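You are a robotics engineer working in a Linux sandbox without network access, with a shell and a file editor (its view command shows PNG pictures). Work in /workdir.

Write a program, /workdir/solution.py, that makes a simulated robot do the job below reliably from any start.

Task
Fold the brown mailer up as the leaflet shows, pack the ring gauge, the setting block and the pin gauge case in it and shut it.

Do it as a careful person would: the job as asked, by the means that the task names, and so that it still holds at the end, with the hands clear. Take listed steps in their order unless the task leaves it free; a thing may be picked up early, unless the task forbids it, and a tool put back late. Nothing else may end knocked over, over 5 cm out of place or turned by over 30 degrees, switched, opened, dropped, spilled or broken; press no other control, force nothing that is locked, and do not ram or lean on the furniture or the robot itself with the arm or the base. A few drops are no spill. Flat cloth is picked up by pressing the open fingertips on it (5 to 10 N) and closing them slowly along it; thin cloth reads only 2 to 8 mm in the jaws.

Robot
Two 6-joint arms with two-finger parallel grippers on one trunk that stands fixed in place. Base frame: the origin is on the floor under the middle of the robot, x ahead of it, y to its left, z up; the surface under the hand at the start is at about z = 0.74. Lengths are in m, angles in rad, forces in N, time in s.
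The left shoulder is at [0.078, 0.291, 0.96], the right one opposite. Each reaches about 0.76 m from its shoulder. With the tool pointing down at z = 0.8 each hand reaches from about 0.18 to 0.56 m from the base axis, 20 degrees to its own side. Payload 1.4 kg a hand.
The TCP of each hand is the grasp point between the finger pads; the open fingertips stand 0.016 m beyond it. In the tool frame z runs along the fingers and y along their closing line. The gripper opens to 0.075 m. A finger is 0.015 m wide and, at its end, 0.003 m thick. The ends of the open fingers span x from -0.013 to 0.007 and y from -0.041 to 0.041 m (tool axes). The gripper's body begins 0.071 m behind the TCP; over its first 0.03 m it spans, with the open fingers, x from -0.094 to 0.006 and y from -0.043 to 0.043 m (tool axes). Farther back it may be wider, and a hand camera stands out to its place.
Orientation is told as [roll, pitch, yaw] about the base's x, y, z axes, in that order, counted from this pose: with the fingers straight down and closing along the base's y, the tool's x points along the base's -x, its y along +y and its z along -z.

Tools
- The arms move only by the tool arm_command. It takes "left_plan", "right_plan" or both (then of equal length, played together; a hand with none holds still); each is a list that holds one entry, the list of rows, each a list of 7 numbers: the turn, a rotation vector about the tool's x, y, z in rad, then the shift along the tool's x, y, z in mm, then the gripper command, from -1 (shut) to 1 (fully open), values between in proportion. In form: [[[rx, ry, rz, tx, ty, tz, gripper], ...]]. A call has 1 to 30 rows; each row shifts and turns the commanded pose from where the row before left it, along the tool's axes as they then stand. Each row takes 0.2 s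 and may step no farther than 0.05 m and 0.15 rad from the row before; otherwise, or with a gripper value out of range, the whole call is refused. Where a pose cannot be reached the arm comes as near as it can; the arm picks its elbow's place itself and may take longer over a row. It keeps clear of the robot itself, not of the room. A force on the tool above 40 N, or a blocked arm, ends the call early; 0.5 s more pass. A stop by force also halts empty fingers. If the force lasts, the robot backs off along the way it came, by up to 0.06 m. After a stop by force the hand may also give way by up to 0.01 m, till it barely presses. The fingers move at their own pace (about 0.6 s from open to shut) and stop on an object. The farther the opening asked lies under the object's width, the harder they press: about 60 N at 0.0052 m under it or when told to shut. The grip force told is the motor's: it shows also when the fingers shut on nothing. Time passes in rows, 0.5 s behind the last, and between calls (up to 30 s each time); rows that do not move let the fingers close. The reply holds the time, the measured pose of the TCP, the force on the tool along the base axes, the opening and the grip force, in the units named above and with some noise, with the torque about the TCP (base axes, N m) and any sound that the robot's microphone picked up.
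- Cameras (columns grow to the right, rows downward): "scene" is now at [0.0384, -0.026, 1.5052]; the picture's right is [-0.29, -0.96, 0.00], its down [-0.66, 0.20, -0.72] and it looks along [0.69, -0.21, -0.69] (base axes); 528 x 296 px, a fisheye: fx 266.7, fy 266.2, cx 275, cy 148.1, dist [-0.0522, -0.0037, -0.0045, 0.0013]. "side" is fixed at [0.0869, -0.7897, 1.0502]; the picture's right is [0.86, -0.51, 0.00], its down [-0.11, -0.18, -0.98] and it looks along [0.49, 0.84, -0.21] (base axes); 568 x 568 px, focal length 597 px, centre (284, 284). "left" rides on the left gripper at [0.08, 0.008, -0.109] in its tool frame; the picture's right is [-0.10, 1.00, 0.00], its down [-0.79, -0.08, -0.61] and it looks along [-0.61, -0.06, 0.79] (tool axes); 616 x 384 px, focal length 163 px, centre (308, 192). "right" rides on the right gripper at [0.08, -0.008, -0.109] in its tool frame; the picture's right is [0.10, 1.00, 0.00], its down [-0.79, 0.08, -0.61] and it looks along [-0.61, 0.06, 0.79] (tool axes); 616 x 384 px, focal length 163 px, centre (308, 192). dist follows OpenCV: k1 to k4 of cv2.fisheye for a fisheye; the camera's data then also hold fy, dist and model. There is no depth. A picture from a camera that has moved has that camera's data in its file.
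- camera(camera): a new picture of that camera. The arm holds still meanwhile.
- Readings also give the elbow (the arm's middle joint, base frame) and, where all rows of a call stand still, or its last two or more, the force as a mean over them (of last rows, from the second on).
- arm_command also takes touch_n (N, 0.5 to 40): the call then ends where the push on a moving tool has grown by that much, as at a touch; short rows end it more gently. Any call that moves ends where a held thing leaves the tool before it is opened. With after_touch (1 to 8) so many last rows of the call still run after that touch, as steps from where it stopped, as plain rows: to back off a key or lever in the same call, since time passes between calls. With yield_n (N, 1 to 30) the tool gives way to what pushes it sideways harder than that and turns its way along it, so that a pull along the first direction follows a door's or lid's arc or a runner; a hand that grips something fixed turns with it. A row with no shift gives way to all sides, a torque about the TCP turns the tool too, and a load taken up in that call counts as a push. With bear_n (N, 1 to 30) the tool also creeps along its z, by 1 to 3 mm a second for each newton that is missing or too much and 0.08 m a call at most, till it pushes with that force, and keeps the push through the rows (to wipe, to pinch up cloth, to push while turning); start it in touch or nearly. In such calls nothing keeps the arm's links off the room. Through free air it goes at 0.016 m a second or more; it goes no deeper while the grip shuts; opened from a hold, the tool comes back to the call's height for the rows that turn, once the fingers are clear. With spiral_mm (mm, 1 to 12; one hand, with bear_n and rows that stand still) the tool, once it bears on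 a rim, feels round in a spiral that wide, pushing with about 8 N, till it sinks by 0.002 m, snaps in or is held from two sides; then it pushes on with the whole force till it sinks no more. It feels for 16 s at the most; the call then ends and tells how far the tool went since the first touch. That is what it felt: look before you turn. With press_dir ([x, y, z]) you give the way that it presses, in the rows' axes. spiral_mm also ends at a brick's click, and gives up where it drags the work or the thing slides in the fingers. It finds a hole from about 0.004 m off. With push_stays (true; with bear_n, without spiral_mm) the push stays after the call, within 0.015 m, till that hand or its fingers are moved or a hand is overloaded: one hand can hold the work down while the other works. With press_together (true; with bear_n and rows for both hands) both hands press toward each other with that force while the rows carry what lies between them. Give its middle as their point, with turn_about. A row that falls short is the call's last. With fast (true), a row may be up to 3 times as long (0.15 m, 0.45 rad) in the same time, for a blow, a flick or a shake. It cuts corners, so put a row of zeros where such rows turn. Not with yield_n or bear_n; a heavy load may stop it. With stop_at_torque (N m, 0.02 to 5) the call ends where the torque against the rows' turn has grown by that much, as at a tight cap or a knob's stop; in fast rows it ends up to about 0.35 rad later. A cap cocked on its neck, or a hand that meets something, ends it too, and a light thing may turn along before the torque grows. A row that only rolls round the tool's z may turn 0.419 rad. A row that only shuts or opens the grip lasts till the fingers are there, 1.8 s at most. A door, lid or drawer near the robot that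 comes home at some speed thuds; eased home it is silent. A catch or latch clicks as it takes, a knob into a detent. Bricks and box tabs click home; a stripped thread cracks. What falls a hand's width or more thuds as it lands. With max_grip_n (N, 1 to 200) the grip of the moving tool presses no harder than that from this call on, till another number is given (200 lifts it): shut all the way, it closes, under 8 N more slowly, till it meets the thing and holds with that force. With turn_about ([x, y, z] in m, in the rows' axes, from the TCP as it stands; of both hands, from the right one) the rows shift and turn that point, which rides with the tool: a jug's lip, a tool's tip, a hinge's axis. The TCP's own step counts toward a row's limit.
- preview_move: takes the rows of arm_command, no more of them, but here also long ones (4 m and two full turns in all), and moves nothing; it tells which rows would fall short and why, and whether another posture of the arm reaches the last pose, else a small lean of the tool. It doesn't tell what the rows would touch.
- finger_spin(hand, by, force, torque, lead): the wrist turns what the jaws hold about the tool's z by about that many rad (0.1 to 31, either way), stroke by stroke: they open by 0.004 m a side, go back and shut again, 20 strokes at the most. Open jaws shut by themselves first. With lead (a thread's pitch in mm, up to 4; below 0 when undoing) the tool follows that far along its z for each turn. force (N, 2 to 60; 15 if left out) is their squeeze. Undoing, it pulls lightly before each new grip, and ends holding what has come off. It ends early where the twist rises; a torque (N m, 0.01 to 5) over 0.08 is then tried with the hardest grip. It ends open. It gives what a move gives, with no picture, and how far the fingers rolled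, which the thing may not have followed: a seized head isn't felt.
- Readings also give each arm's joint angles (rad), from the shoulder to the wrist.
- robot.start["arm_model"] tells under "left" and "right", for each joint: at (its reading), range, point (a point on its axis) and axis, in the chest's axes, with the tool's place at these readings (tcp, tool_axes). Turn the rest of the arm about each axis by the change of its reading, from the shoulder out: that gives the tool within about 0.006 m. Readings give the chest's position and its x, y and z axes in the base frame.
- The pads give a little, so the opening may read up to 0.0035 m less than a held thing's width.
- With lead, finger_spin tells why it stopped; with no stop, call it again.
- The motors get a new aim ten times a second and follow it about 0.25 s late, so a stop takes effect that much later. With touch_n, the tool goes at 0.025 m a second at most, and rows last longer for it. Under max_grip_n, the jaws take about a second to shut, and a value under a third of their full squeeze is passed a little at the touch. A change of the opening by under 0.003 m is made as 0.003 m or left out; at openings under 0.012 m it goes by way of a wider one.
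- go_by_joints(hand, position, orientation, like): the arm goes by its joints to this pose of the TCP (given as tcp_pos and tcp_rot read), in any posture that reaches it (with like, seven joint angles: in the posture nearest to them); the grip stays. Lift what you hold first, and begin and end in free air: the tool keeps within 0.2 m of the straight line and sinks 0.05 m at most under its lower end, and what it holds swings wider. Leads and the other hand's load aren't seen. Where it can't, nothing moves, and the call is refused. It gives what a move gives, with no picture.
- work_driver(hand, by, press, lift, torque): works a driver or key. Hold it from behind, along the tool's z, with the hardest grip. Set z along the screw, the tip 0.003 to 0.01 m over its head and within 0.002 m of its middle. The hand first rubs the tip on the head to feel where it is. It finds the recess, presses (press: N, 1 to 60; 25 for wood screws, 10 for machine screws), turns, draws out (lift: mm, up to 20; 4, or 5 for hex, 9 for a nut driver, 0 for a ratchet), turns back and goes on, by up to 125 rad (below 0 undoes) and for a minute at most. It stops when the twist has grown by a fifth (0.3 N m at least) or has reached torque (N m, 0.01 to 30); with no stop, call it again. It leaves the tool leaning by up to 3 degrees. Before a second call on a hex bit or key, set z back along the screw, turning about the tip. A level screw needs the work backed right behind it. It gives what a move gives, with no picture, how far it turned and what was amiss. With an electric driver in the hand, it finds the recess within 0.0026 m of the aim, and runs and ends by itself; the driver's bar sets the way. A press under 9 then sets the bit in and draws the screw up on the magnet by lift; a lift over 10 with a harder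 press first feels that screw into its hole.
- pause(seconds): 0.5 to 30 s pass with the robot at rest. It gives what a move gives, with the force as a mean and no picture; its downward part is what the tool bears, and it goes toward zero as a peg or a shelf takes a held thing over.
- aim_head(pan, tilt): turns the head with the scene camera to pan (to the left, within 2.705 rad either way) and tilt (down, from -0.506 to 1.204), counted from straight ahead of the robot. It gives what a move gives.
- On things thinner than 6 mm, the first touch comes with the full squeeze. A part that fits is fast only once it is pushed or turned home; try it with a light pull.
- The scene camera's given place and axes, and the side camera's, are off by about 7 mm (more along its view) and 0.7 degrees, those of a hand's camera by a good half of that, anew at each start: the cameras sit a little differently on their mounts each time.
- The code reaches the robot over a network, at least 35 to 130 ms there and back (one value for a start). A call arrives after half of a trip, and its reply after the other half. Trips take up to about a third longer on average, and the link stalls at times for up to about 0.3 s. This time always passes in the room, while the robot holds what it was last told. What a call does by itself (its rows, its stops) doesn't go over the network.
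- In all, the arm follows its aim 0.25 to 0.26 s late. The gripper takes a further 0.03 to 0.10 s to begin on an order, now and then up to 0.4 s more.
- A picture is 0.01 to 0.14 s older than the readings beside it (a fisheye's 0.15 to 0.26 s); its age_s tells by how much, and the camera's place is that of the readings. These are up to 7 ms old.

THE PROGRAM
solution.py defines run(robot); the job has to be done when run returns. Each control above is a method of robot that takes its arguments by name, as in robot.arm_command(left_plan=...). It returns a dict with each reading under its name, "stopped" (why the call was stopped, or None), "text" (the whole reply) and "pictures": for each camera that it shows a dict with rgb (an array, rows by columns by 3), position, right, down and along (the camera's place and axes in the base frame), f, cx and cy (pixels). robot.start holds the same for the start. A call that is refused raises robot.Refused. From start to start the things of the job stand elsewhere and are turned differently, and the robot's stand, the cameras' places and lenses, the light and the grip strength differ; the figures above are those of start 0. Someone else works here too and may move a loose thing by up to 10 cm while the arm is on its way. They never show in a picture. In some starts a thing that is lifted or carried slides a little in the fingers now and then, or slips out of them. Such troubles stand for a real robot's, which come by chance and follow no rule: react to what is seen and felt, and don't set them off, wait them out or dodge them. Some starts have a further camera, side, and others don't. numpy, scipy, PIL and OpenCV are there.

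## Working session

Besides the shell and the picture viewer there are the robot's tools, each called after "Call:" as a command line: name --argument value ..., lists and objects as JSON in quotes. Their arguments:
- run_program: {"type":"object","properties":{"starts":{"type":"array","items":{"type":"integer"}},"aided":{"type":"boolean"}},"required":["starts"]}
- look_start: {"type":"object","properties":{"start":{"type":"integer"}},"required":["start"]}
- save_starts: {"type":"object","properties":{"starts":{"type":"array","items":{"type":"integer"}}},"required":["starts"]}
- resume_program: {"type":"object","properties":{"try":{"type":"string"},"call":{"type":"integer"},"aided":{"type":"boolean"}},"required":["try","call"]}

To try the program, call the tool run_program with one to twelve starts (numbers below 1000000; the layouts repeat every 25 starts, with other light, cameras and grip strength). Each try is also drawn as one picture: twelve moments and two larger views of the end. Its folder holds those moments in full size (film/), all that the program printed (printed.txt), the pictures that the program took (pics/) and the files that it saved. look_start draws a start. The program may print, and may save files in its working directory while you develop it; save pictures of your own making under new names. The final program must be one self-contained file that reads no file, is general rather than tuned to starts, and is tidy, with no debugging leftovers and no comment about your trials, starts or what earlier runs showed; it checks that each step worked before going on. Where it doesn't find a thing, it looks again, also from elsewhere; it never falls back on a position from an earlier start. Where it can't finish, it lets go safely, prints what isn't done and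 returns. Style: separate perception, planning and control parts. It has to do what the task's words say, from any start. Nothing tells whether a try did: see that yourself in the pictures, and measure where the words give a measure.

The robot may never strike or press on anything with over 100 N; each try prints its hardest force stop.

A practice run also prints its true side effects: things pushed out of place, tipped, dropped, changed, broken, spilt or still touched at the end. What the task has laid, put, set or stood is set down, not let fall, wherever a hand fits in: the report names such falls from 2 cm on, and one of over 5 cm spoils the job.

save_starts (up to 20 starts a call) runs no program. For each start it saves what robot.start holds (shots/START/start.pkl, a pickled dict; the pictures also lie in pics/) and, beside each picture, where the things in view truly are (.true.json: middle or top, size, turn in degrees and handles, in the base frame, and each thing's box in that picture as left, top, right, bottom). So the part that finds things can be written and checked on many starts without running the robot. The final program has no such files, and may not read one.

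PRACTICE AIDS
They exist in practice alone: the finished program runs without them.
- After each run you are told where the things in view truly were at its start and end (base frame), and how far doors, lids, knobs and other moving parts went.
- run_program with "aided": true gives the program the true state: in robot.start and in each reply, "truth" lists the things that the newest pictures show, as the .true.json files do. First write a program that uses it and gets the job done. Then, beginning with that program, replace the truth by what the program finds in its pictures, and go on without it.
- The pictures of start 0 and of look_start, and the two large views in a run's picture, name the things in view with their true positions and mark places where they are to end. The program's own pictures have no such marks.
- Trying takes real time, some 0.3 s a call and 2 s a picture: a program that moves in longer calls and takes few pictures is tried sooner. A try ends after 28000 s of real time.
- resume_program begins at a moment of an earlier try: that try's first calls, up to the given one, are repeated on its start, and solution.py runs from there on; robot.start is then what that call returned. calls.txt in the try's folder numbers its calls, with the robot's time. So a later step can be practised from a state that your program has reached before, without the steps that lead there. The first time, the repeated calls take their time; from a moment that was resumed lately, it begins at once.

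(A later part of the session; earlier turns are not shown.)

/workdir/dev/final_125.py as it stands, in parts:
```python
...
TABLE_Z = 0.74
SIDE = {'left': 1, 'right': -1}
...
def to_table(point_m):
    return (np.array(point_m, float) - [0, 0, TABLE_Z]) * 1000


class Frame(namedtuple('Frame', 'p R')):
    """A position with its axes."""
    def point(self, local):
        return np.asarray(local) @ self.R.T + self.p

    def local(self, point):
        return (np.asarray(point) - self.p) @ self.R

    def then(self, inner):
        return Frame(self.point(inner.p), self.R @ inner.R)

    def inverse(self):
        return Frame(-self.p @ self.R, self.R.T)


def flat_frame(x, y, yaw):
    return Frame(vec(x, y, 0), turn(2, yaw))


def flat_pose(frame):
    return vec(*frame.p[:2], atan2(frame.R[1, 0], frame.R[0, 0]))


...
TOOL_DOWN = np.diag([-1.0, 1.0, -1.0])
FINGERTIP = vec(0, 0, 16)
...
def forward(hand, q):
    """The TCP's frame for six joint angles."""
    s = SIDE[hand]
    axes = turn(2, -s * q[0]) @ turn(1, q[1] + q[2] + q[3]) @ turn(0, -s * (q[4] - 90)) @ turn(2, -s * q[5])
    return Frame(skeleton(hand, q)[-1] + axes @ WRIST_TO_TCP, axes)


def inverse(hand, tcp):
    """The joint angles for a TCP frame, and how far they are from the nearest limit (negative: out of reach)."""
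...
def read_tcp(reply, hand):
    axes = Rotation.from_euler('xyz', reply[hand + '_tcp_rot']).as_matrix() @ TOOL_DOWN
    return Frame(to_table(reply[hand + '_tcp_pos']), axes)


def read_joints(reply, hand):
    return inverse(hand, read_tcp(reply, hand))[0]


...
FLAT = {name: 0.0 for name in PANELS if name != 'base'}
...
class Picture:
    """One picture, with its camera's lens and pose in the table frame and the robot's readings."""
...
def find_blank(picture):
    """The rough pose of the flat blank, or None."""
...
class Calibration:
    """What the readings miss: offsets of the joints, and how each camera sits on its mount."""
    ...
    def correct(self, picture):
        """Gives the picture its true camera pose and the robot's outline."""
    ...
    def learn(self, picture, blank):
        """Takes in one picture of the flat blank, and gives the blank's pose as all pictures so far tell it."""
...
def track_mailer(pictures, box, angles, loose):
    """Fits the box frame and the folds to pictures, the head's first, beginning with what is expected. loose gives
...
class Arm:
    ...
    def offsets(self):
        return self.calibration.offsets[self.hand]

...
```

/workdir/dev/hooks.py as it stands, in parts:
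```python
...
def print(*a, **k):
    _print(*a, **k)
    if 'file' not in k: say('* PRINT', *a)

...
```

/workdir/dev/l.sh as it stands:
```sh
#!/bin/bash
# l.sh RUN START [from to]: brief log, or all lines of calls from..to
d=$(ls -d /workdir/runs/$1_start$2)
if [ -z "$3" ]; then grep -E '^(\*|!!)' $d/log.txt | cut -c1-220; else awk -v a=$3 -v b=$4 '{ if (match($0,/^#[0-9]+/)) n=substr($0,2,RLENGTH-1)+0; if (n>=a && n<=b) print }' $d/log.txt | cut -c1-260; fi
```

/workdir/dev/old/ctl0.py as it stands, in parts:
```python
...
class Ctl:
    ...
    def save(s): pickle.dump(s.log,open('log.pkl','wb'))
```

```bash
cd /workdir && awk '/raise the back/{k=1} /raise the front/{k=0} k' runs/126_start105/log.txt | cut -c1-220 | head -60; echo; awk '/lock the left/{k=1} /lock the right/{k=0} k' runs/126_start105/log.txt | cut -c1-220 | head -40
```

```text
* == raise the back wall (resume at 82; 139 s real)
#83 | l20 (8 135 10) e(-4 2 0) F(-1 1 2) w0 | r20 (8 -135 10) e(-2 1 -3) F(0 -1 2) w0
#84 | l2 (8 135 5) e(-4 3 4) F(-2 1 11) w0 | r2 (8 -135 5) e(-4 1 0) F(0 0 9) w0
#85 | l6 (22 161 5) e(-3 -5 3) F(0 -4 5) w0 | r6 (-3 -108 5) e(1 -3 0) F(3 -2 4) w0   >> box=(336 -144 13)
* look #86 2s box (336 -144 13) err(2 0 0)
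#87 | l6 (22 169 5) e(-1 -5 2) F(0 -3 4) w0 | r6 (-13 -99 5) e(0 -1 0) F(3 -2 4) w0   >> box=(331 -121 8)
* look #88 1s box (331 -121 8) err(3 0 0)
#89 | l6 (16 173 5) e(0 -7 2) F(0 -4 6) w0 | r6 (-18 -96 5) e(2 -3 0) F(3 -2 4) w0   >> box=(327 -101 4)
* look #90 1s box (327 -101 4) err(2 -1 1)
#91 | l6 (16 176 5) e(0 -6 1) F(1 -3 4) w0 | r6 (-24 -92 5) e(2 -3 0) F(2 -1 2) w0   >> box=(320 -80 0)
* look #92 1s box (320 -80 0) err(3 -1 1)
#93 | l11 (9 150 96) e(-3 -3 0) F(-1 1 -2) w0 | r11 (-10 -117 95) e(4 -3 0) F(1 0 -3) w0
#94 | l6 (0 242 120) e(3 -2 1) F(2 -1 0) w70 | r6 (-3 -238 120) e(0 -1 0) F(-2 2 -2) w70
* look #95 1s box (320 -80 0) err(3 -1 1)
#96 | r15 (190 -5 13) e(-2 0 -4) F(0 0 1) w0   >> box=(321 -80 0)
#97 | r5 (190 -5 8) e(-4 0 -2) F(-5 -6 19) w0
#98 | l12 (150 190 100) e(-1 -1 -1) F(-1 2 0) w70
#99 | l5 (203 131 15) e(-2 0 -3) F(4 -2 0) w70
#100 | l15 (203 123 7) e(-4 -2 3) F(-2 8 7) w70
#101 | l7 (203 115 45) e(-4 -2 -8) F(6 4 -1) w70   >> Lw=19
#102 | l9 (203 87 78) e(-4 18 -17) F(2 5 2) w70 a(5 1 1)   >> Lw=40
#103 | l16 (203 127 93) e(0 2 -3) F(-1 1 -2) w70   >> Lw=17
#104 | l12 (0 240 120) e(-2 1 2) F(3 0 1) w70
* look #107 3s box (321 -80 0) err(1 -1 1) Lw=14/17
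#108 | r9 (190 -5 58) e(2 1 -1) F(0 0 -2) w0   >> box=(321 -79 0)
#109 | r13 (0 -240 120) e(0 2 -1) F(4 -1 0) w70
* look #110 1s box (321 -79 0) err(2 -1 1)
#111 | r13 (0 10 12) e(-5 -1 -3) F(1 0 3) w0
#112 | r7 (0 10 7) e(-8 -6 -4) F(-4 -4 26) w0
#113 | l18 (200 185 30) e(0 2 -2) F(-4 -1 1) w0
#114 | l9 (200 122 10) e(2 8 -2) F(-2 4 2) w0   >> Lw=24
#115 | l7 (199 84 18) e(4 45 -10) F(-1 0 -1) w0 a(4 1 1)   >> Lw=23 box=(321 -80 -1)
!! #115 ['stopped in row 3 (right hand): the force on the tool passed its limit at 40 N (the readings are from after the stop); the commanded pose is ']
#118 | r6 (0 10 7) e(-6 -6 -3) F(-4 -4 24) w0   >> box=(320 -80 -1)
* PRINT Trying again: a move fell short: stopped in row 3 (right hand): the force on the tool passed its limit at 40 N (the readings are from after the stop); the commanded pose is now the measured one
#119 | l2 (203 130 12) e(0 1 -1) F(5 1 -4) w11   >> B=1 Lw=28
#120 | l11 (195 166 120) e(1 1 1) F(0 0 -2) w11   >> B=0 Lw=17
#121 | l17 (2 240 120) e(1 -1 -1) F(2 0 0) w70   >> box=(321 -80 -1)
#122 | r7 (-6 5 5) e(4 4 3) F(-2 -1 1) w11   >> box=(319 -80 -1)
#123 | r11 (-13 -17 120) e(0 -1 2) F(-1 0 -2) w11
#124 | r8 (-2 -240 120) e(-1 3 -1) F(-2 1 -1) w70
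* look #127 4s box (319 -80 -1) err(3 -1 1) B=0/0? Lid=-1/0? Lw=16/17?
#128 | r13 (0 10 12) e(-3 0 -3) F(2 0 1) w0
#129 | r7 (0 10 7) e(-7 -6 -3) F(-2 -3 24) w0
#130 | l18 (200 185 30) e(2 0 -1) F(0 0 0) w0
#131 | l9 (200 122 10) e(4 8 -1) F(-4 4 3) w0   >> Lw=26
#132 | l7 (199 84 18) e(6 9 -1) F(2 3 -2) w0   >> B=2 Lw=47 box=(321 -80 -3)
#133 | l5 (196 83 35) e(2 8 -5) F(-1 2 -3) w0   >> B=9 Lid=3 Lw=45
#134 | l30 (74 72 136) e(-4 6 -8) F(5 2 -2) w0   >> B=87 Lid=6 Lw=22 box=(321 -81 -3)
#135 | l10 (176 80 78) e(1 1 0) F(-4 1 1) w0   >> B=45 Lid=2 Lw=24
#136 | l21 (0 240 120) e(-2 0 0) F(0 0 0) w70   >> B=34 box=(321 -80 -3)
* look #139 3s box (321 -80 -3) err(1 -1 1) B=33/34 Lid=-1/2? Lw=20/24?
#140 | r10 (-1 10 57) e(0 0 1) F(-1 0 -3) w0   >> Lid=0
#141 | r11 (0 -240 120) e(-1 1 -3) F(-2 2 -1) w70
* look #142 1s box (321 -80 -3) err(0 -1 1)
#143 | r9 (-10 -187 12) e(-3 3 -1) F(0 0 1) w64
#144 | r7 (-10 -187 7) e(-6 1 -2) F(-2 -3 22) w64   >> Rt=-1 Ri=1
#145 | l16 (193 205 49) e(1 -1 -2) F(-6 0 3) w0   >> Lw=22
#146 | l9 (193 70 49) e(7 8 2) F(-2 3 3) w0   >> Rfe=1 Ro=1 B=26 Lw=40 box=(321 -80 -3)t1
#147 | l30 (57 32 165) e(0 2 -3) F(7 0 -2) w0   >> Rbe=-3 Ro=2 Rt=4 Ri=4 B=94 Lid=4 Lw=17 box=(321 -83 -3)t11

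* == lock the left side wall (resume at 292; 809 s real)
#293 | r9 (16 -98 13) e(-7 -4 -6) F(0 -1 -1) w34   >> F=85 B=83
#294 | r11 (-20 -98 105) e(1 0 1) F(0 -1 -1) w34
#295 | r16 (0 -240 120) e(-1 0 -1) F(-2 2 0) w71
* look #298 2s box (387 -79 -4) err(0 -1 1) F=80/85? B=82/83? Lid=-14/-17? Rfe=96/87
#299 | r9 (-10 -187 12) e(-7 2 0) F(0 0 0) w64
#300 | r7 (-10 -187 7) e(-9 0 -1) F(-2 -1 19) w64   >> Rt=0
#301 | l13 (-12 240 14) e(-5 1 -4) F(0 1 2) w45
#302 | l14 (-12 232 6) e(-3 -4 1) F(-3 9 2) w46   >> Rt=-1
#303 | l22 (-12 166 85) e(-3 -2 2) F(-5 5 6) w45   >> Lt=65 Li=21
#304 | l12 (-12 236 63) e(-5 4 -2) F(1 -1 -2) w45   >> Lt=24 Li=6
#305 | l12 (0 280 120) e(-1 2 0) F(-1 0 -1) w68
* look #308 2s box (387 -79 -4) err(-1 2 0) Lt=10/24 Li=20/6 Rfe=96/87
#309 | l15 (-2 268 18) e(1 3 1) F(-1 -1 2) w0
#310 | l3 (-2 230 16) e(-2 3 -1) F(3 1 -2) w0
#311 | l26 (-2 113 102) e(-2 4 -5) F(-2 3 0) w75   >> Lo=82 Lt=47 Li=11
#312 | l12 (-2 85 50) e(-4 8 -6) F(0 -1 3) w66   >> Lfe=89 Lbe=89 Lo=88 Lt=85 Li=53
#313 | l17 (6 100 18) e(-7 -1 1) F(-1 -3 5) w8   >> Lfe=90 Lbe=90 Lo=90 Lt=74 Li=106 box=(388 -79 -4)
#314 | l4 (12 104 21) e(-3 0 -3) F(-2 2 -1) w30   >> Lt=75 Li=104 Ro=-1 Rt=0
#315 | l7 (38 110 28) e(-4 0 -2) F(2 -2 -1) w36   >> Li=105 Ro=0
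#316 | l8 (38 110 17) e(-3 0 3) F(-3 1 18) w36   >> Lt=80 Li=99 Rt=-1 B=84
!! #316 ['heard: click, click']
#317 | l15 (38 110 17) e(-2 -10 1) F(-3 2 18) w9   >> Lt=92 Li=88 B=88
#318 | l7 (38 110 17) e(-2 -9 1) F(-2 2 22) w9
#319 | l17 (38 110 17) e(-1 -9 1) F(-1 -1 21) w16   >> Lt=93 Li=86 Ro=-4 Rt=1 Ri=2 box=(388 -79 -4)t1
#320 | l8 (38 110 17) e(-5 -5 -4) F(-3 2 28) w9   >> Lt=94 Ro=0 Rt=-1 Ri=1 box=(388 -79 -4)
#321 | l17 (38 110 17) e(-4 -5 -3) F(-2 -1 26) w16   >> Li=85 Ro=-5 Rt=2 Ri=2 box=(388 -78 -4)t1
#322 | l9 (38 110 30) e(-5 0 -3) F(0 0 -2) w40   >> Ro=-1 Rt=0 Ri=1 box=(388 -77 -4)
#323 | l11 (-20 98 105) e(-3 3 -3) F(2 -2 -1) w40
#324 | l16 (0 240 120) e(-1 4 -3) F(-2 0 0) w71   >> Ro=0
* look #327 2s box (388 -77 -4) err(-5 -1 2) Lfe=98/90 Lo=85/90 Lt=97/94 Li=90/85 Rfe=96/87
```

```bash
cd /workdir && for p in "110 106 116" "110 132 141" "110 150 158" "102 92 101" "102 340 348" "109 106 115" "109 478 487" "103 88 97" "105 440 449"; do set -- $p; echo "start $1: $(awk -v a=$2 -v b=$3 '{d=$2-t; t=$2} $1>=a && $1<=b {printf "%s:%s(%.1f) ", $1, substr($4,1,3), d}' runs/125_start$1/calls.txt)"; done; dev/l.sh 123 27 348 360
python3 - <<'EOF'
from PIL import Image
import glob
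d='/workdir/runs/125_start105/pics/'
names=['332_scene','333_left','342_scene','343_left','388_scene','389_left']
W=Image.new('RGB',(1232,384*3))
for i,n in enumerate(names):
    im=Image.open(d+n+'.png').convert('RGB')
    if 'scene' in n: im=im.crop((130,90,330,215)).resize((616,384),Image.LANCZOS)
    W.paste(im,(616*(i%2),384*(i//2)))
W.save('/workdir/dev/m.png')
EOF
```

```text
start 110: 106:arm(2.8) 107:arm(3.2) 108:cam(0.1) 109:arm(3.6) 110:arm(2.0) 111:arm(4.2) 112:arm(2.4) 113:arm(2.1) 114:go_(0.9) 115:go_(0.8) 116:arm(1.8) 
start 110: 132:arm(3.2) 133:arm(1.8) 134:cam(0.1) 135:arm(3.6) 136:arm(2.0) 137:arm(4.2) 138:arm(2.4) 139:arm(2.2) 140:go_(0.8) 141:go_(0.9) 
start 110: 150:cam(0.1) 151:cam(0.1) 152:arm(3.7) 153:arm(2.0) 154:arm(4.0) 155:arm(2.4) 156:arm(2.0) 157:go_(0.8) 158:go_(0.8) 
start 102: 92:arm(2.8) 93:arm(3.1) 94:cam(0.1) 95:arm(3.5) 96:arm(1.9) 97:arm(4.2) 98:arm(2.4) 99:arm(2.0) 100:go_(0.8) 101:go_(0.7) 
start 102: 340:arm(3.0) 341:arm(3.9) 342:arm(1.4) 343:arm(2.0) 344:arm(2.1) 345:arm(2.8) 346:go_(0.8) 347:go_(0.7) 348:arm(1.4) 
start 109: 106:arm(2.8) 107:arm(3.2) 108:cam(0.0) 109:arm(3.5) 110:arm(2.0) 111:arm(4.2) 112:arm(2.5) 113:arm(2.1) 114:go_(0.8) 115:go_(0.8) 
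start 109: 478:arm(1.5) 479:cam(0.1) 480:cam(0.1) 481:cam(0.0) 482:arm(3.3) 483:arm(1.2) 484:arm(4.5) 485:go_(0.8) 486:go_(0.8) 487:arm(3.5) 
start 103: 88:arm(2.7) 89:arm(3.2) 90:cam(0.1) 91:arm(3.5) 92:arm(2.0) 93:arm(4.2) 94:arm(2.3) 95:arm(1.1) 96:go_(0.8) 97:go_(0.7) 
start 105: 440:arm(5.9) 441:arm(3.1) 442:arm(4.1) 443:arm(1.5) 444:arm(2.1) 445:arm(2.3) 446:arm(3.6) 447:go_(0.9) 448:go_(0.9) 449:arm(1.8) 
#350 | l15 (-2 268 18) e(-2 -1 -2) F(-1 -2 0) w0
#351 | l3 (-2 230 16) e(-3 -2 -2) F(3 2 -1) w0
#352 | l26 (-2 113 102) e(-1 19 -8) F(-2 6 1) w74 a(4 1 2)   >> Lfe=115 Lo=92 Li=41 Ro=4 Lbe=101 Lt=6 box=(382 -3 -1)t4
#353 | l12 (-2 85 50) e(-2 44 34) F(-5 10 30) w65 a(9 -1 2)   >> Lfe=152 Lo=94 Ro=0 Lbe=118 Lt=15 box=(383 -3 -1)
#354 | l17 (6 100 18) e(-11 28 72) F(0 1 3) w41 a(9 1 1)   >> Lfe=98 Lo=81 Lbe=94 Lt=4 box=(382 -14 0)
!! #354 ['stopped in row 7 (left hand): the force on the tool passed its limit at 40 N (the readings are from after the stop); the commanded pose is n']
#357 | r6 (-10 -188 7) e(-3 -1 -1) F(-3 0 18) w65   >> Rt=1
* PRINT Trying again: a move fell short: stopped in row 7 (left hand): the force on the tool passed its limit at 40 N (the readings are from after the stop); the commanded pose is now the measured one
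#358 | l4 (-3 126 93) e(1 2 1) F(-1 1 -1) w75   >> Lo=82 Li=41
#359 | l5 (-21 120 134) e(1 3 0) F(-1 1 -1) w75   >> Lo=70
#360 | l12 (-6 240 120) e(-1 -1 -2) F(-5 0 -1) w72   >> F=85 Lo=50 Li=40
```

View /workdir/dev/m.png

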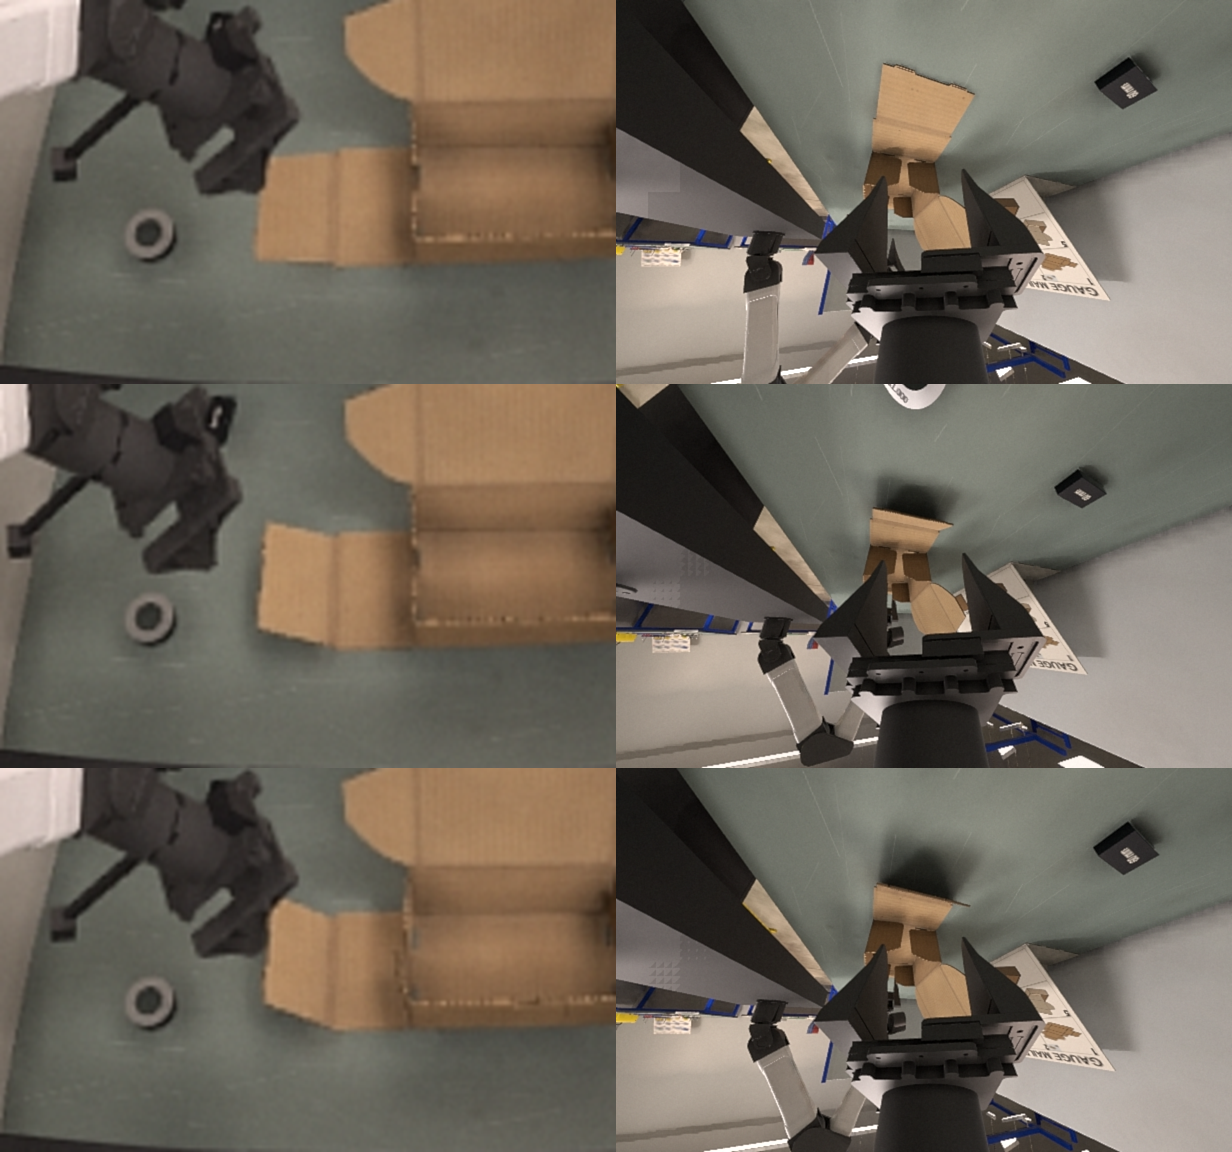

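```bash
cd /workdir && cat runs/125_start105/pics/343_left.json; echo; cat runs/125_start105/pics/342_scene.json; echo; ls dev; cat src/c_see.py
```

```text
{"position": [0.3232, 0.3251, 0.9386], "right": [0.9371, 0.3442, -0.0568], "down": [0.2045, -0.4102, 0.8888], "along": [0.2827, -0.8445, -0.4548], "f": 162.6, "cx": 308.0, "cy": 192.0, "age_s": 0.03}
{"position": [0.0205, 0.0001, 1.4789], "right": [-0.001, -1.0, 0.0001], "down": [-0.8906, 0.0008, -0.4548], "along": [0.4548, -0.0006, -0.8906], "f": 266.7, "cx": 275.0, "cy": 148.1, "fy": 266.2, "dist": [-0.0522, -0.0037, -0.0045, 0.0013], "model": "fisheye", "age_s": 0.163}
b.sh
benches.pkl
benches.py
cal075.pkl
calfit.py
cam.py
clr.py
dev_123.py
dry.py
dry2.py
dry_b.py
ed.py
final_113.py
final_124.py
final_125.py
flatfit.py
geo.py
handview.py
hooks.py
kin.py
l.sh
last.sh
layouts.py
load.py
m.png
old
opt.py
probe.py
probe_an.py
py.sh
reach.py
rep.py
s.sh
sheet.py
side.py
srch.py
stiff.py
stiff2.py
t_cal.py
t_cal2.py
t_ear.py
t_gauge.py
t_inbox.py
t_items.py
t_ov.py
t_refind.py
tabmap.py
unused.py
wrap.py
x1.py
x_back.py
x_raw.py


# ----------------------------------------------------------------------------------------------------------------
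# Perception: pictures
# ----------------------------------------------------------------------------------------------------------------

TABLE_TINT = vec(-0.255, -0.215)        # log(red / green) and log(green / blue), counted from those of the card
GREY_TINT = vec(-0.18, -0.245)


class Picture:
    """One picture, with its camera's lens and pose in the table frame and the robot's readings."""

    def __init__(self, camera, data, reply):
        self.camera, self.reply = camera, reply
        self.told = self.frame = Frame(to_table(data['position']), np.c_[data['right'], data['down'], data['along']])
        self.focal, self.centre = vec(data['f'], data.get('fy', data['f'])), vec(data['cx'], data['cy']) - 0.5
        self.fisheye = np.array(data['dist']) if data.get('model') == 'fisheye' else None
        logs = np.log(cv2.GaussianBlur(np.asarray(data['rgb'], np.float32), (0, 0), 0.6) + 4)
        self.light = logs.mean(2)
        self.tint = logs[..., :2] - logs[..., 1:]
        self.robot = [(flat_frame(0, 0, 0), BEAM)]

    def card_tint(self):
        red, blue = np.moveaxis(self.tint, -1, 0)
        brown = (red > 0.07) & (red < 0.28) & (blue > 0.18) & (blue < 0.42) & (self.light > 4.2)
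        if brown.sum() < 500:
            raise Trouble(f'the {self.camera} camera shows no brown card')
        return np.median(self.tint[brown], 0)

    def brownness(self):
        """1 on card and 0 on the table or anything grey."""
        return 1 - self.tint.sum(2) / TABLE_TINT.sum()

    def bend(self, angle):
        return angle * np.polyval([*self.fisheye[::-1], 1], angle ** 2)

    def project(self, points, frame=None):
        local = (frame or self.frame).local(points)
        if self.fisheye is None:
            return self.centre + self.focal * local[..., :2] / np.maximum(local[..., 2:], 1)
        off = np.linalg.norm(local[..., :2], axis=-1, keepdims=True) + 1e-9
        return self.centre + self.focal * local[..., :2] / off * self.bend(np.arctan2(off, local[..., 2:]))

    def rays(self, pixels):
        flat = (pixels - self.centre) / self.focal
        if self.fisheye is not None:
            off, angles = np.linalg.norm(flat, axis=-1, keepdims=True) + 1e-9, np.linspace(0, 1.4, 281)
            flat = flat / off * np.tan(np.interp(off, self.bend(angles), angles))
        rays = np.concatenate([flat, np.ones_like(flat[..., :1])], -1) @ self.frame.R.T
        return rays / np.linalg.norm(rays, axis=-1, keepdims=True)

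    def nearness(self, frame, solid, rays):
        """One over the distance at which rays (3 by n) meet a solid; 0 where they miss it."""
        room = -(solid.planes[:, :3] @ frame.local(self.frame.p) + solid.planes[:, 3]) + 1e-6
        limits = (solid.planes[:, :3] @ frame.R.T / room[:, None]).astype(np.float32)
        enter = (limits[room < 0] @ rays).min(0, initial=1)
        return enter * (enter > (limits[room > 0] @ rays).max(0, initial=0))

    def robot_nearness(self, rays):
        return np.max([self.nearness(frame, solid, rays) for frame, solid in self.robot], 0)

    def shows(self, points):
        """Which points lie in the picture and not behind the robot."""
        offsets = points.reshape(-1, 3) - self.frame.p
        pixels = self.project(points.reshape(-1, 3))
        inside = ((pixels > 2) & (pixels < np.array(self.light.shape[::-1]) - 3)).all(1)
        rays = offsets / np.linalg.norm(offsets, axis=1, keepdims=True)
        clear = self.robot_nearness(rays.T.astype(np.float32)) == 0
        return (inside & clear & (offsets @ self.frame.R[:, 2] > 20)).reshape(points.shape[:-1])

    def sample(self, image, pixels):
        return map_coordinates(image, [pixels[..., 1], pixels[..., 0]], order=1, mode='nearest')

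    def from_above(self, points):
        """Tint, brightness and visibility at a grid of points."""
        pixels = self.project(points)
        tint = np.stack([self.sample(self.tint[..., k], pixels) for k in (0, 1)], -1)
        return tint, self.sample(self.light, pixels), self.shows(points)


def table_grid(x0, x1, y0, y1, spacing, z=0):
    return np.stack(np.broadcast_arrays(np.arange(x0, x1, spacing)[:, None], np.arange(y0, y1, spacing), float(z)), -1)


def best_match(evidence, grid, template, yaws, allowed=True):
    """Slides a template, a function of points in its own frame, over a map; gives the best score and pose."""
    spacing = grid[1, 0, 0] - grid[0, 0, 0]
    found = []
    for yaw in yaws:
        scores = cv2.filter2D(evidence.astype(np.float32), -1, template(yaw, spacing), borderType=cv2.BORDER_CONSTANT)
        scores *= allowed
        found.append((scores.max(), *grid[np.unravel_index(scores.argmax(), scores.shape)][:2], yaw))
    return max(found)[0], vec(*max(found)[1:])


def footprint(distance, reach, rim=0):
    """A template that averages over a shape, less the average over a rim around it."""
    def template(yaw, spacing):
        half = spacing * int(reach / spacing)
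        outside = distance(table_grid(-half, half + 1, -half, half + 1, spacing, HINGE_Z) @ turn(2, yaw))
        inner, border = outside <= 0, (outside > spacing) & (outside < spacing + rim)
        return (inner / inner.sum() - border / max(border.sum(), 1)).astype(np.float32)
    return template


# ----------------------------------------------------------------------------------------------------------------
# Perception: the flat blank, and the calibration of cameras and arms against it
# ----------------------------------------------------------------------------------------------------------------

def find_blank(picture):
    """The rough pose of the flat blank, or None."""
    grid = table_grid(0, 950, -700, 700, 6)
    tint, _, shown = picture.from_above(grid)
    evidence = shown * np.clip(1 - np.linalg.norm(tint, axis=-1) / 0.16, -1, 1)
    score, pose = best_match(evidence, grid, footprint(blank_distance, 345), np.arange(-90, 91, 3))
    return flat_frame(*pose) if score > 0.3 else None


def outline_offsets(picture, points, outward, reach):
    """Seeks the card's edge across the expected outline. Gives the pixels found, the search directions, and which
    of them are real edges."""
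    pixels = picture.project(points)
    along = picture.project(points + np.cross(outward, [0, 0, 1])) - pixels
    across = along[:, ::-1] * [1, -1] / (np.linalg.norm(along, axis=1, keepdims=True) + 1e-9)
    across *= np.sign(((picture.project(points + outward) - pixels) * across).sum(1, keepdims=True))
    steps = np.arange(-reach - 2, reach + 2.1, 0.5)
    brown = picture.sample(picture.brownness().clip(0, 1.1), pixels[:, None] + across[:, None] * steps[:, None])
    drop = brown[:, :-6] - brown[:, 6:]
    peak, rows = drop.argmax(1).clip(1, drop.shape[1] - 2), np.arange(len(drop))
    a, b, c = (drop[rows, peak + k] for k in (-1, 0, 1))
    offset = steps[peak + 3] + 0.5 * np.clip(0.5 * (a - c) / (a - 2 * b + c - 1e-9), -1, 1)
    return pixels + across * offset[:, None], across, (b > 0.4) & (b >= np.maximum(a, c))


def camera_from_blank(picture, blank, pivot, doubt):
    """Fits the camera's pose to the outline of the flat blank. The camera is moved with the frame pivot, by about
    doubt (six numbers). Gives that frame's pose on the blank and its covariance, or None."""
    points, outward, mount = blank.point(OUTLINE), OUTWARD @ blank.R.T, pivot.inverse().then(picture.frame)
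    shown = picture.shows(points) & picture.shows(points + 8 * outward)
    points, outward, change = points[shown], outward[shown], np.zeros(6)
    for reach in (24, 18, 12, 8, 5, 3, 3) if picture.camera in SIDE else (8, 5, 3, 2, 2):
        pixels, across, real = outline_offsets(picture, points, outward, reach)
        if real.sum() < 40:
            return None

        def misses(change):
            seen = picture.project(points[real], pivot.then(nudge(change)).then(mount))
            return np.r_[((seen - pixels[real]) * across[real]).sum(1), change / doubt]
        fit = least_squares(misses, change, loss='cauchy', f_scale=max(0.5, reach / 5), x_scale=doubt)
        change = fit.x
        picture.frame = pivot.then(nudge(change)).then(mount)
    if (np.abs(fit.fun[:-6]) < 1).sum() < 0.45 * len(points):
        return None
    return blank.inverse().then(pivot).then(nudge(change)), 4 * np.linalg.inv(fit.jac.T @ fit.jac)


class Calibration:
    """What the readings miss: offsets of the joints, and how each camera sits on its mount."""

    JOINT_SAG, JOINT_DOUBT = vec(0, -0.7, 0.8, -0.6, 0.3, 0), vec(0.6, 1.2, 1.9, 2.9, 1.7, 2.3)
    MOUNT_DOUBT, HEAD_DOUBT = vec(2.6, 2.6, 4, 0.35, 0.35, 0.35), vec(5, 5, 9, 0.45, 0.45, 0.45)
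    PLAY = np.diag(vec(1.5, 1.5, 1.5, 0.4, 0.4, 0.4) ** 2)

    def __init__(self):
        self.offsets = {hand: self.JOINT_SAG for hand in SIDE}
        self.mounts = {camera: np.zeros(6) for camera in (*SIDE, 'scene')}
        self.tints = {}
        self.sights = []

    def forget(self):
        self.sights = []

    def sound(self):
        """Whether enough pictures of both hands have gone into it."""
        return all(sum(picture.camera == hand for picture, _, _ in self.sights) >= 5 for hand in SIDE)

    def carrier(self, picture):
        """The frame that the camera rides on: the hand's TCP, or the head camera's told pose."""
        camera = picture.camera
        if camera not in SIDE:
            return picture.told
        return forward(camera, read_joints(picture.reply, camera) + self.offsets[camera])

    def correct(self, picture):
        """Gives the picture its true camera pose and the robot's outline."""
        camera, reply = picture.camera, picture.reply
        mount = (read_tcp(reply, camera) if camera in SIDE else picture.told).inverse().then(picture.told)
        picture.frame = self.carrier(picture).then(nudge(self.mounts[camera])).then(mount)
        for hand in SIDE:
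            q = read_joints(reply, hand) + self.offsets[hand]
            picture.robot += robot_solids(hand, q, 1000 * reply[hand + '_width'], hand != camera)
        if camera not in self.tints:
            self.tints[camera] = picture.card_tint()
        picture.tint -= self.tints[camera]
        return picture

    def learn(self, picture, blank):
        """Takes in one picture of the flat blank, and gives the blank's pose as all pictures so far tell it."""
        pivot = self.carrier(picture).then(nudge(self.mounts[picture.camera]))
        in_hand = picture.camera in SIDE
        sight = camera_from_blank(picture, blank, pivot, vec(15, 15, 15, 4, 4, 4) if in_hand else self.HEAD_DOUBT * 2)
        if sight is None:
            return blank
        weights = np.linalg.inv(np.linalg.cholesky(sight[1] + self.PLAY * (1 if in_hand else 1e-4)))
        self.sights.append((picture, sight[0], weights))
        usual = np.r_[self.JOINT_SAG, self.JOINT_SAG, np.zeros(18)]
        doubts = np.r_[self.JOINT_DOUBT, self.JOINT_DOUBT, self.MOUNT_DOUBT, self.MOUNT_DOUBT, self.HEAD_DOUBT]

        def misses(values):
            self.offsets = dict(zip(self.offsets, values[:12].reshape(2, 6)))
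            self.mounts = dict(zip(self.mounts, values[12:30].reshape(3, 6)))
            found = [(values[:30] - usual) / doubts]
            for picture, seen, weights in self.sights:
                told = self.carrier(picture).then(nudge(self.mounts[picture.camera]))
                error = flat_frame(*values[30:]).then(seen).inverse().then(told)
                found.append(weights @ np.r_[error.p, np.degrees(cv2.Rodrigues(error.R)[0].ravel())])
            return np.concatenate(found)
        guess = np.concatenate([*self.offsets.values(), *self.mounts.values(), flat_pose(blank)])
        values = least_squares(misses, guess, loss='soft_l1', f_scale=1.5, ftol=1e-4).x
        misses(values)
        return flat_frame(*values[30:])
```

```bash
cd /workdir && cat src/c_see3.py; sed -n 1,118p src/b_model.py; sed -n 1,118p src/a_kin.py
```

```text
# ----------------------------------------------------------------------------------------------------------------
# Perception: the mailer's pose and folds
# ----------------------------------------------------------------------------------------------------------------

def branch(name):
    """A panel and all that hang on it."""
    return [name] + [part for child in FLAT if PANELS[child].parent == name for part in branch(child)]


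def card_evidence(tint, light):
    return 0.5 * np.clip(1 - 2 * tint.sum(-1) / TABLE_TINT.sum(), -1, 1)


def mailer_parts(box, angles, names=PANELS):
    frames = panel_frames(box, angles)
    return [(frames[name], PANELS[name].solid) for name in names]


def mailer_window(picture, box, stride, spare=0):
    space = Solid.prism(rectangle(-170 - spare, 350 + spare, -290 - spare, 290 + spare), 0, 280)
    return Window(picture, box.point(space.corners), stride, card_evidence)


def fit_box(window, box, angles, size, halvings):
    def score(pose):
        return window.score(window.draw(mailer_parts(flat_frame(*pose), angles)))
    return flat_frame(*climb(score, flat_pose(box), vec(1, 1, 0.4) * size, halvings))


def refind_mailer(picture, box, angles):
    """The box frame that it was, or a rough new one if the picture shows the mailer well away from there."""
    window = mailer_window(picture, box, 3, 120)

    def cover(frame):
        return window.evidence @ (window.draw(mailer_parts(frame, angles))[1] > 0)
    found = flat_frame(*climb(lambda pose: cover(flat_frame(*pose)), flat_pose(box), vec(24, 24, 8), 3))
    return found if cover(found) > 1.15 * max(cover(box), 0) else box


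def track_mailer(pictures, box, angles, loose):
    """Fits the box frame and the folds to pictures, the head's first, beginning with what is expected. loose gives
    the range of each fold that may be far from its expected angle."""
    box, angles = refind_mailer(pictures[0], box, angles), dict(angles)
    windows = [mailer_window(picture, box, 4 if picture.camera in SIDE else 1) for picture in pictures]

    def fit_fold(name, tries):
        moving = branch(name)
        rest = [window.draw(mailer_parts(box, angles, [n for n in PANELS if n not in moving])) for window in windows]

        def score(angle):
            placed = mailer_parts(box, {**angles, name: angle}, moving)
            return sum(window.score(window.draw(placed, under)) for window, under in zip(windows, rest))
        angles[name] = climb(lambda angle: score(angle[0]), vec(max(tries, key=score)), [2], 2)[0]
    for wide in (True, False):
        for name, (low, high) in loose.items():
            fit_fold(name, np.arange(low, high + 1, 3.0) if wide else [angles[name]])
        box = fit_box(windows[0], box, angles, 4 if wide else 2, 3)
    return box, angles


# ----------------------------------------------------------------------------------------------------------------
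# Shapes of the mailer, the gauges, the leaflet and the robot, as convex solids
# ----------------------------------------------------------------------------------------------------------------

CARD = 2.8
HINGE_Z = CARD / 2
GAUGE_HEIGHT = 16


class Solid(namedtuple('Solid', 'corners planes')):
    """A convex body: its corners, and the planes n.x + d = 0 that bound it."""

    @staticmethod
    def around(corners):
        corners = np.array(corners, float)
        return Solid(corners, np.unique(ConvexHull(corners).equations.round(5), axis=0))

    @staticmethod
    def prism(outline, low, high):
        return Solid.around([(x, y, z) for x, y in outline for z in (low, high)])

    def distance(self, points):
        """How far points lie outside (near corners a little too low)."""
        return (points @ self.planes[:, :3].T + self.planes[:, 3]).max(-1)


def rectangle(x0, x1, y0, y1):
    return [(x0, y0), (x1, y0), (x1, y1), (x0, y1)]


def circle(x, radius, corners=12):
    return [(x + radius * cos(a), radius * sin(a)) for a in np.arange(0, 360, 360 / corners)]


Panel = namedtuple('Panel', 'parent hinge axis outline solid')


def cut_blank():
    """The panels of the flat blank. Each turns about a hinge on its parent, positive toward the box's inside."""
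    tuck = [(253.5, 88), (303, 88), (316, 83), (321, 70)]
    panels = {'base': (None, (0, 0), (1, 0), rectangle(-61.5, 61.5, -103.3, 103.3)),
              'front': ('base', (-61.5, 0), (0, 1), rectangle(-134.5, -61.5, -100, 100)),
              'back': ('base', (61.5, 0), (0, -1), rectangle(61.5, 134.6, -100, 100)),
              'lid': ('back', (134.6, 0), (0, -1), rectangle(134.6, 253.5, -92, 92)),
              'tuck': ('lid', (253.5, 0), (0, -1), tuck + [(x, -y) for x, y in tuck[::-1]])}
    ear = [(63.5, 100), (134.5, 100), (131.5, 136), (117, 159.5), (67, 159.5), (63.5, 156)]
    wing = [(136.5, 92), (246, 92), (223, 157.5), (189, 157.5), (165, 142), (148, 124), (140, 111), (136.5, 100)]
    for hand, s in SIDE.items():
        for name, parent, outline in (
                ('front ear', 'front', [(-x, y) for x, y in ear]), ('back ear', 'back', ear), ('wing', 'lid', wing),
                ('outer', 'base', rectangle(-63, 63, 103.3, 176.3)),
                ('ridge', f'{hand} outer', rectangle(-60, 60, 176.3, 183.1)),
                ('inner', f'{hand} ridge', [(-59.5, 183.1), (59.5, 183.1), (55.5, 254), (-55.5, 254)])):
            panels[f'{hand} {name}'] = (parent, (0, s * outline[0][1]), (s, 0), [(x, s * y) for x, y in outline])
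    return {name: Panel(parent, vec(*hinge, HINGE_Z), vec(*axis, 0), np.array(outline), Solid.prism(outline, 0, CARD))
            for name, (parent, hinge, axis, outline) in panels.items()}


PANELS = cut_blank()
FLAT = {name: 0.0 for name in PANELS if name != 'base'}


def panel_frames(box, angles):
    frames = {'base': box}
    for name in FLAT:
        panel = PANELS[name]
        fold = cv2.Rodrigues(np.radians(angles[name]) * panel.axis)[0]
        frames[name] = frames[panel.parent].then(Frame(panel.hinge - fold @ panel.hinge, fold))
    return frames


def blank_distance(points):
    """How far points on the table, in the box frame, lie outside the flat blank."""
    return np.min([panel.solid.distance(points * [1, 1, 0] + [0, 0, HINGE_Z]) for panel in PANELS.values()], 0)


def blank_outline(spacing=5):
    """Points along the cut edge of the flat blank, with their outward directions."""
    points, normals = [], []
    for panel in PANELS.values():
        for a, b in zip(panel.outline, np.roll(panel.outline, -1, 0)):
            count = int(np.linalg.norm(b - a) / spacing)
            normal = vec(b[1] - a[1], a[0] - b[0], 0) / np.linalg.norm(b - a)
            points += [vec(*(a + (b - a) * (k + 0.5) / count), CARD) for k in range(count)]
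            normals += [normal * np.sign(normal[:2] @ (a - panel.outline.mean(0)))] * count
    points, normals = np.array(points), np.array(normals)
    free = blank_distance(points + 6 * normals) > 3
    return points[free], normals[free]


OUTLINE, OUTWARD = blank_outline()

Gauge = namedtuple('Gauge', 'length width solid margin')


def gauge(length, width, outline):
    solid = Solid.prism(outline, 0, GAUGE_HEIGHT)
    return Gauge(length, width, solid, Solid.around(solid.corners * [1 + 12 / length, 1 + 12 / width, 1.1]))


GAUGES = {'setting block': gauge(60, 28, rectangle(-30, 30, -14, 14)), 'ring gauge': gauge(52, 52, circle(0, 26.3, 16)),
          'pin gauge case': gauge(85, 40, rectangle(-42.5, 42.5, -20, 20))}
HALO = Solid.prism(circle(0, 70, 8), 0, GAUGE_HEIGHT).corners

TABLE_WIDTH = 1200
LEAFLET = Solid.around([(x, y, z) for x, z in ((0, 0), (170, 295), (250, 0)) for y in (-225, 225)])

FINGER = Solid.around([(x, y, z) for x, thick, z in ((8, 4, 17), (-8, 4, 17), (8, 24, -64), (-92, 24, -64),
                                                     (-92, 24, -52), (-36, 9, -16)) for y in (-1, thick)])
HAND_BODY = [Solid.prism(rectangle(-96, 8, -46, 46), -92, -66), Solid.prism(circle(-44, 34), -200, -88)]
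HAND_CAMERA = Solid.prism(rectangle(-15, 100, -24, 24), -140, -98)
LINK_SOLIDS = [Solid.prism(circle(0, 50, 8), -45, length + 45) for length in LINKS[1:]]
BEAM = Solid.prism(rectangle(-100, 165, -420, 420), 100, 160)


def robot_solids(hand, q, width, with_camera):
"""Folds the brown mailer, packs the three gauges into it and shuts it.

Lengths are in mm and angles in degrees unless a name says otherwise. The "table frame" is the base frame
lowered to the table top. The "box frame" lies under the middle of the mailer's base, x toward the lid.
"""
import re
from collections import namedtuple
from contextlib import suppress
from itertools import product

import cv2
import numpy as np
from scipy.ndimage import map_coordinates
from scipy.optimize import least_squares
from scipy.spatial import ConvexHull
from scipy.spatial.transform import Rotation

TABLE_Z = 0.74
SIDE = {'left': 1, 'right': -1}
OTHER = {'left': 'right', 'right': 'left'}


class Trouble(Exception):
    """A step cannot be done."""


class Mishap(Trouble):
    """A move went wrong, and may be tried again."""


# ----------------------------------------------------------------------------------------------------------------
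# Geometry of the robot
# ----------------------------------------------------------------------------------------------------------------

def vec(*values):
    return np.array(values, float)


def turn(axis, degrees):
    """Rotation matrix about a coordinate axis (0, 1 or 2)."""
    c, s = np.cos(np.radians(degrees)), np.sin(np.radians(degrees))
    i, j = (axis + 1) % 3, (axis + 2) % 3
    matrix = np.eye(3)
    matrix[i, i], matrix[i, j], matrix[j, i], matrix[j, j] = c, -s, s, c
    return matrix


def sin(degrees):
    return np.sin(np.radians(degrees))


def cos(degrees):
    return np.cos(np.radians(degrees))


def atan2(y, x):
    return np.degrees(np.arctan2(y, x))


def ramp(x, *table):
    """Interpolates in a table of x, value, x, value, ..."""
    return float(np.interp(x, table[0::2], table[1::2]))


def to_table(point_m):
    return (np.array(point_m, float) - [0, 0, TABLE_Z]) * 1000


class Frame(namedtuple('Frame', 'p R')):
    """A position with its axes."""

    def point(self, local):
        return np.asarray(local) @ self.R.T + self.p

    def local(self, point):
        return (np.asarray(point) - self.p) @ self.R

    def then(self, inner):
        return Frame(self.point(inner.p), self.R @ inner.R)

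    def inverse(self):
        return Frame(-self.p @ self.R, self.R.T)


def flat_frame(x, y, yaw):
    return Frame(vec(x, y, 0), turn(2, yaw))


def flat_pose(frame):
    return vec(*frame.p[:2], atan2(frame.R[1, 0], frame.R[0, 0]))


def nudge(change):
    """The frame that is shifted by the first three numbers and turned by the rotation vector of the last three."""
    return Frame(change[:3], Rotation.from_rotvec(change[3:], degrees=True).as_matrix())


TOOL_DOWN = np.diag([-1.0, 1.0, -1.0])
FINGERTIP = vec(0, 0, 16)
LINKS = SHOULDER_LINK, UPPER_ARM, FOREARM, WRIST_LINK = vec(20, 264, 252.24, 74)
FOREARM_BEND = 13.76
WRIST_TO_TCP = vec(44, 0, 166.3)
JOINT_LOW = vec(-148, -88, 2, -88, 2, -118)
JOINT_HIGH = vec(173, 118, 175, 88, 178, 118)


def shoulder(hand):
    return vec(60, 300 * SIDE[hand], 220)


def skeleton(hand, q):
    """The ends of the arm's four links, from the shoulder to the wrist."""
    slopes = vec(90, q[1], q[1] + q[2] - FOREARM_BEND, q[1] + q[2] + q[3])
    links = np.c_[sin(slopes), np.zeros(4), cos(slopes)] * LINKS[:, None]
    return shoulder(hand) + np.cumsum(links, 0) @ turn(2, SIDE[hand] * q[0])


def forward(hand, q):
```

```bash
cd /workdir && cat > dev/replay.py <<'EOF'
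import sys, json, glob, pickle, importlib.util as u, numpy as np
from PIL import Image
s=u.spec_from_file_location('s','/workdir/dev/final_125.py');m=u.module_from_spec(s);s.loader.exec_module(m)
globals().update({k:v for k,v in vars(m).items() if not k.startswith('__')})
L=pickle.load(open('/workdir/runs/126_start105/looks.pkl','rb'))
mount={}
for p in L['pics']:
    if p['cam'] in SIDE and p['cam'] not in mount:
        P=Picture(p['cam'],p['pic'],p['reply']); mount[p['cam']]=read_tcp(p['reply'],p['cam']).inverse().then(P.told)
d='/workdir/runs/125_start105/pics/'
def load(n):
    j=json.load(open(d+n+'.json')); j['rgb']=np.array(Image.open(d+n+'.png').convert('RGB')); return j
def reading(j,hand,w=0.07):
    told=Frame(to_table(j['position']),Rotation.from_matrix(np.c_[j['right'],j['down'],j['along']]).as_matrix()); t=told.then(mount[hand].inverse())
    return {hand+'_tcp_pos':t.p/1000+[0,0,TABLE_Z],hand+'_tcp_rot':Rotation.from_matrix(t.R@TOOL_DOWN.T).as_euler('xyz'),hand+'_width':w}
park=dict(L['pics'][0]['reply'])
cal=Calibration(); ov=cal.correct(Picture('scene',load('003_scene'),park)); box=find_blank(ov); box=cal.learn(ov,box)
names=sorted(f.split('/')[-1][:-4] for f in glob.glob(d+'*.png'))
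for n in names:
    k,c=n.split('_')
    if 4<int(k)<50:
        j=load(n); box=cal.learn(cal.correct(Picture(c,j,{**park,**reading(j,c,0.075)})),box)
print('blank',flat_pose(box).round(1)); 
for h in SIDE: print(h,cal.offsets[h].round(1),np.round(L['cal']['offsets'][h],1))
print(cal.mounts['scene'].round(1),np.round(L['cal']['mounts']['scene'],1))
ang=dict(FLAT,front=84,back=82,lid=-16); ang.update({f'{h} {w} ear':90 for h in SIDE for w in('front','back')})
box=flat_frame(386,-75,0)
for k,exp in ((326,{'front': (84, 55, 95), 'back': (82, 55, 95), 'lid': (-18, -40, 10)}),(332,{'left inner':(20,0,60),'left ridge':(10,0,40)}),(342,{'left inner':(20,0,60),'left ridge':(10,0,40)}),(388,{'left outer': (90, 0, 95), 'left ridge': (90, 0, 100), 'left inner': (90, 0, 120)}),(433,{'left outer': (90, 0, 95), 'left ridge': (90, 0, 100), 'left inner': (90, 0, 120)})):
    js={c:load('%03d_%s'%(k+i,c)) for i,c in enumerate(('scene','left','right'))}
    r={**reading(js['left'],'left'),**reading(js['right'],'right',0.065)}
    ang.update({n:e[0] for n,e in exp.items()})
    box,ang=track_mailer([cal.correct(Picture(c,j,r)) for c,j in js.items()],box,ang,{n:e[1:] for n,e in exp.items()})
    print(k,flat_pose(box).round(1),{n:round(ang[n]) for n in exp}, 'left tip',box.local(forward('left',read_joints(r,'left')+cal.offsets['left']).point(FINGERTIP)).round(0), 'right tip',box.local(forward('right',read_joints(r,'right')+cal.offsets['right']).point(FINGERTIP)).round(0))
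EOF
python3 dev/replay.py; sed -n 3p runs/126_start105/log.txt; grep '^\* blank' runs/126_start105/log.txt
```

```text
blank [ 336.6 -160.9   15.8]
left [-0.1 -1.5  1.8 -4.7 -2.2 -2.2] [-0.2 -1.5  1.8 -4.7 -2.2 -2.2]
right [-0.3 -0.3 -0.3 -1.4  1.3  3.9] [-0.3 -0.3 -0.3 -1.4  1.2  3.9]
[ 4.2 -5.5 26.9  0.2  0.6  0.6] [ 4.1 -5.4 26.8  0.2  0.6  0.5]
326 [382.  -82.5   1.2] {'front': 84, 'back': 92, 'lid': -20} left tip [ -7. 240. 118.] right tip [   4. -101.    5.]
332 [383.5 -82.    1.2] {'left inner': -14, 'left ridge': 10} left tip [ -7. 239. 118.] right tip [  -3. -240.  118.]
342 [383.  -81.    1.2] {'left inner': 22, 'left ridge': 9} left tip [ -3. 279. 123.] right tip [ -18. -186.    7.]
388 [385.5 -76.    0.4] {'left outer': -1, 'left ridge': -43, 'left inner': 90} left tip [ -8. 235. 118.] right tip [ -17. -189.    7.]
433 [385.5 -74.5   0. ] {'left outer': -4, 'left ridge': 97, 'left inner': 91} left tip [ -4. 237. 117.] right tip [ -16. -189.    6.]
#4 | l11 (117 236 110) e(-1 -4 0) F(-3 2 -1) w75
* blank (336 -161 16) bench (204 656 -780 420) places (321 -80 0) (375 -80 0) offsets (0 -2 2 -5 -2 -2) (0 0 0 -1 1 4)
```

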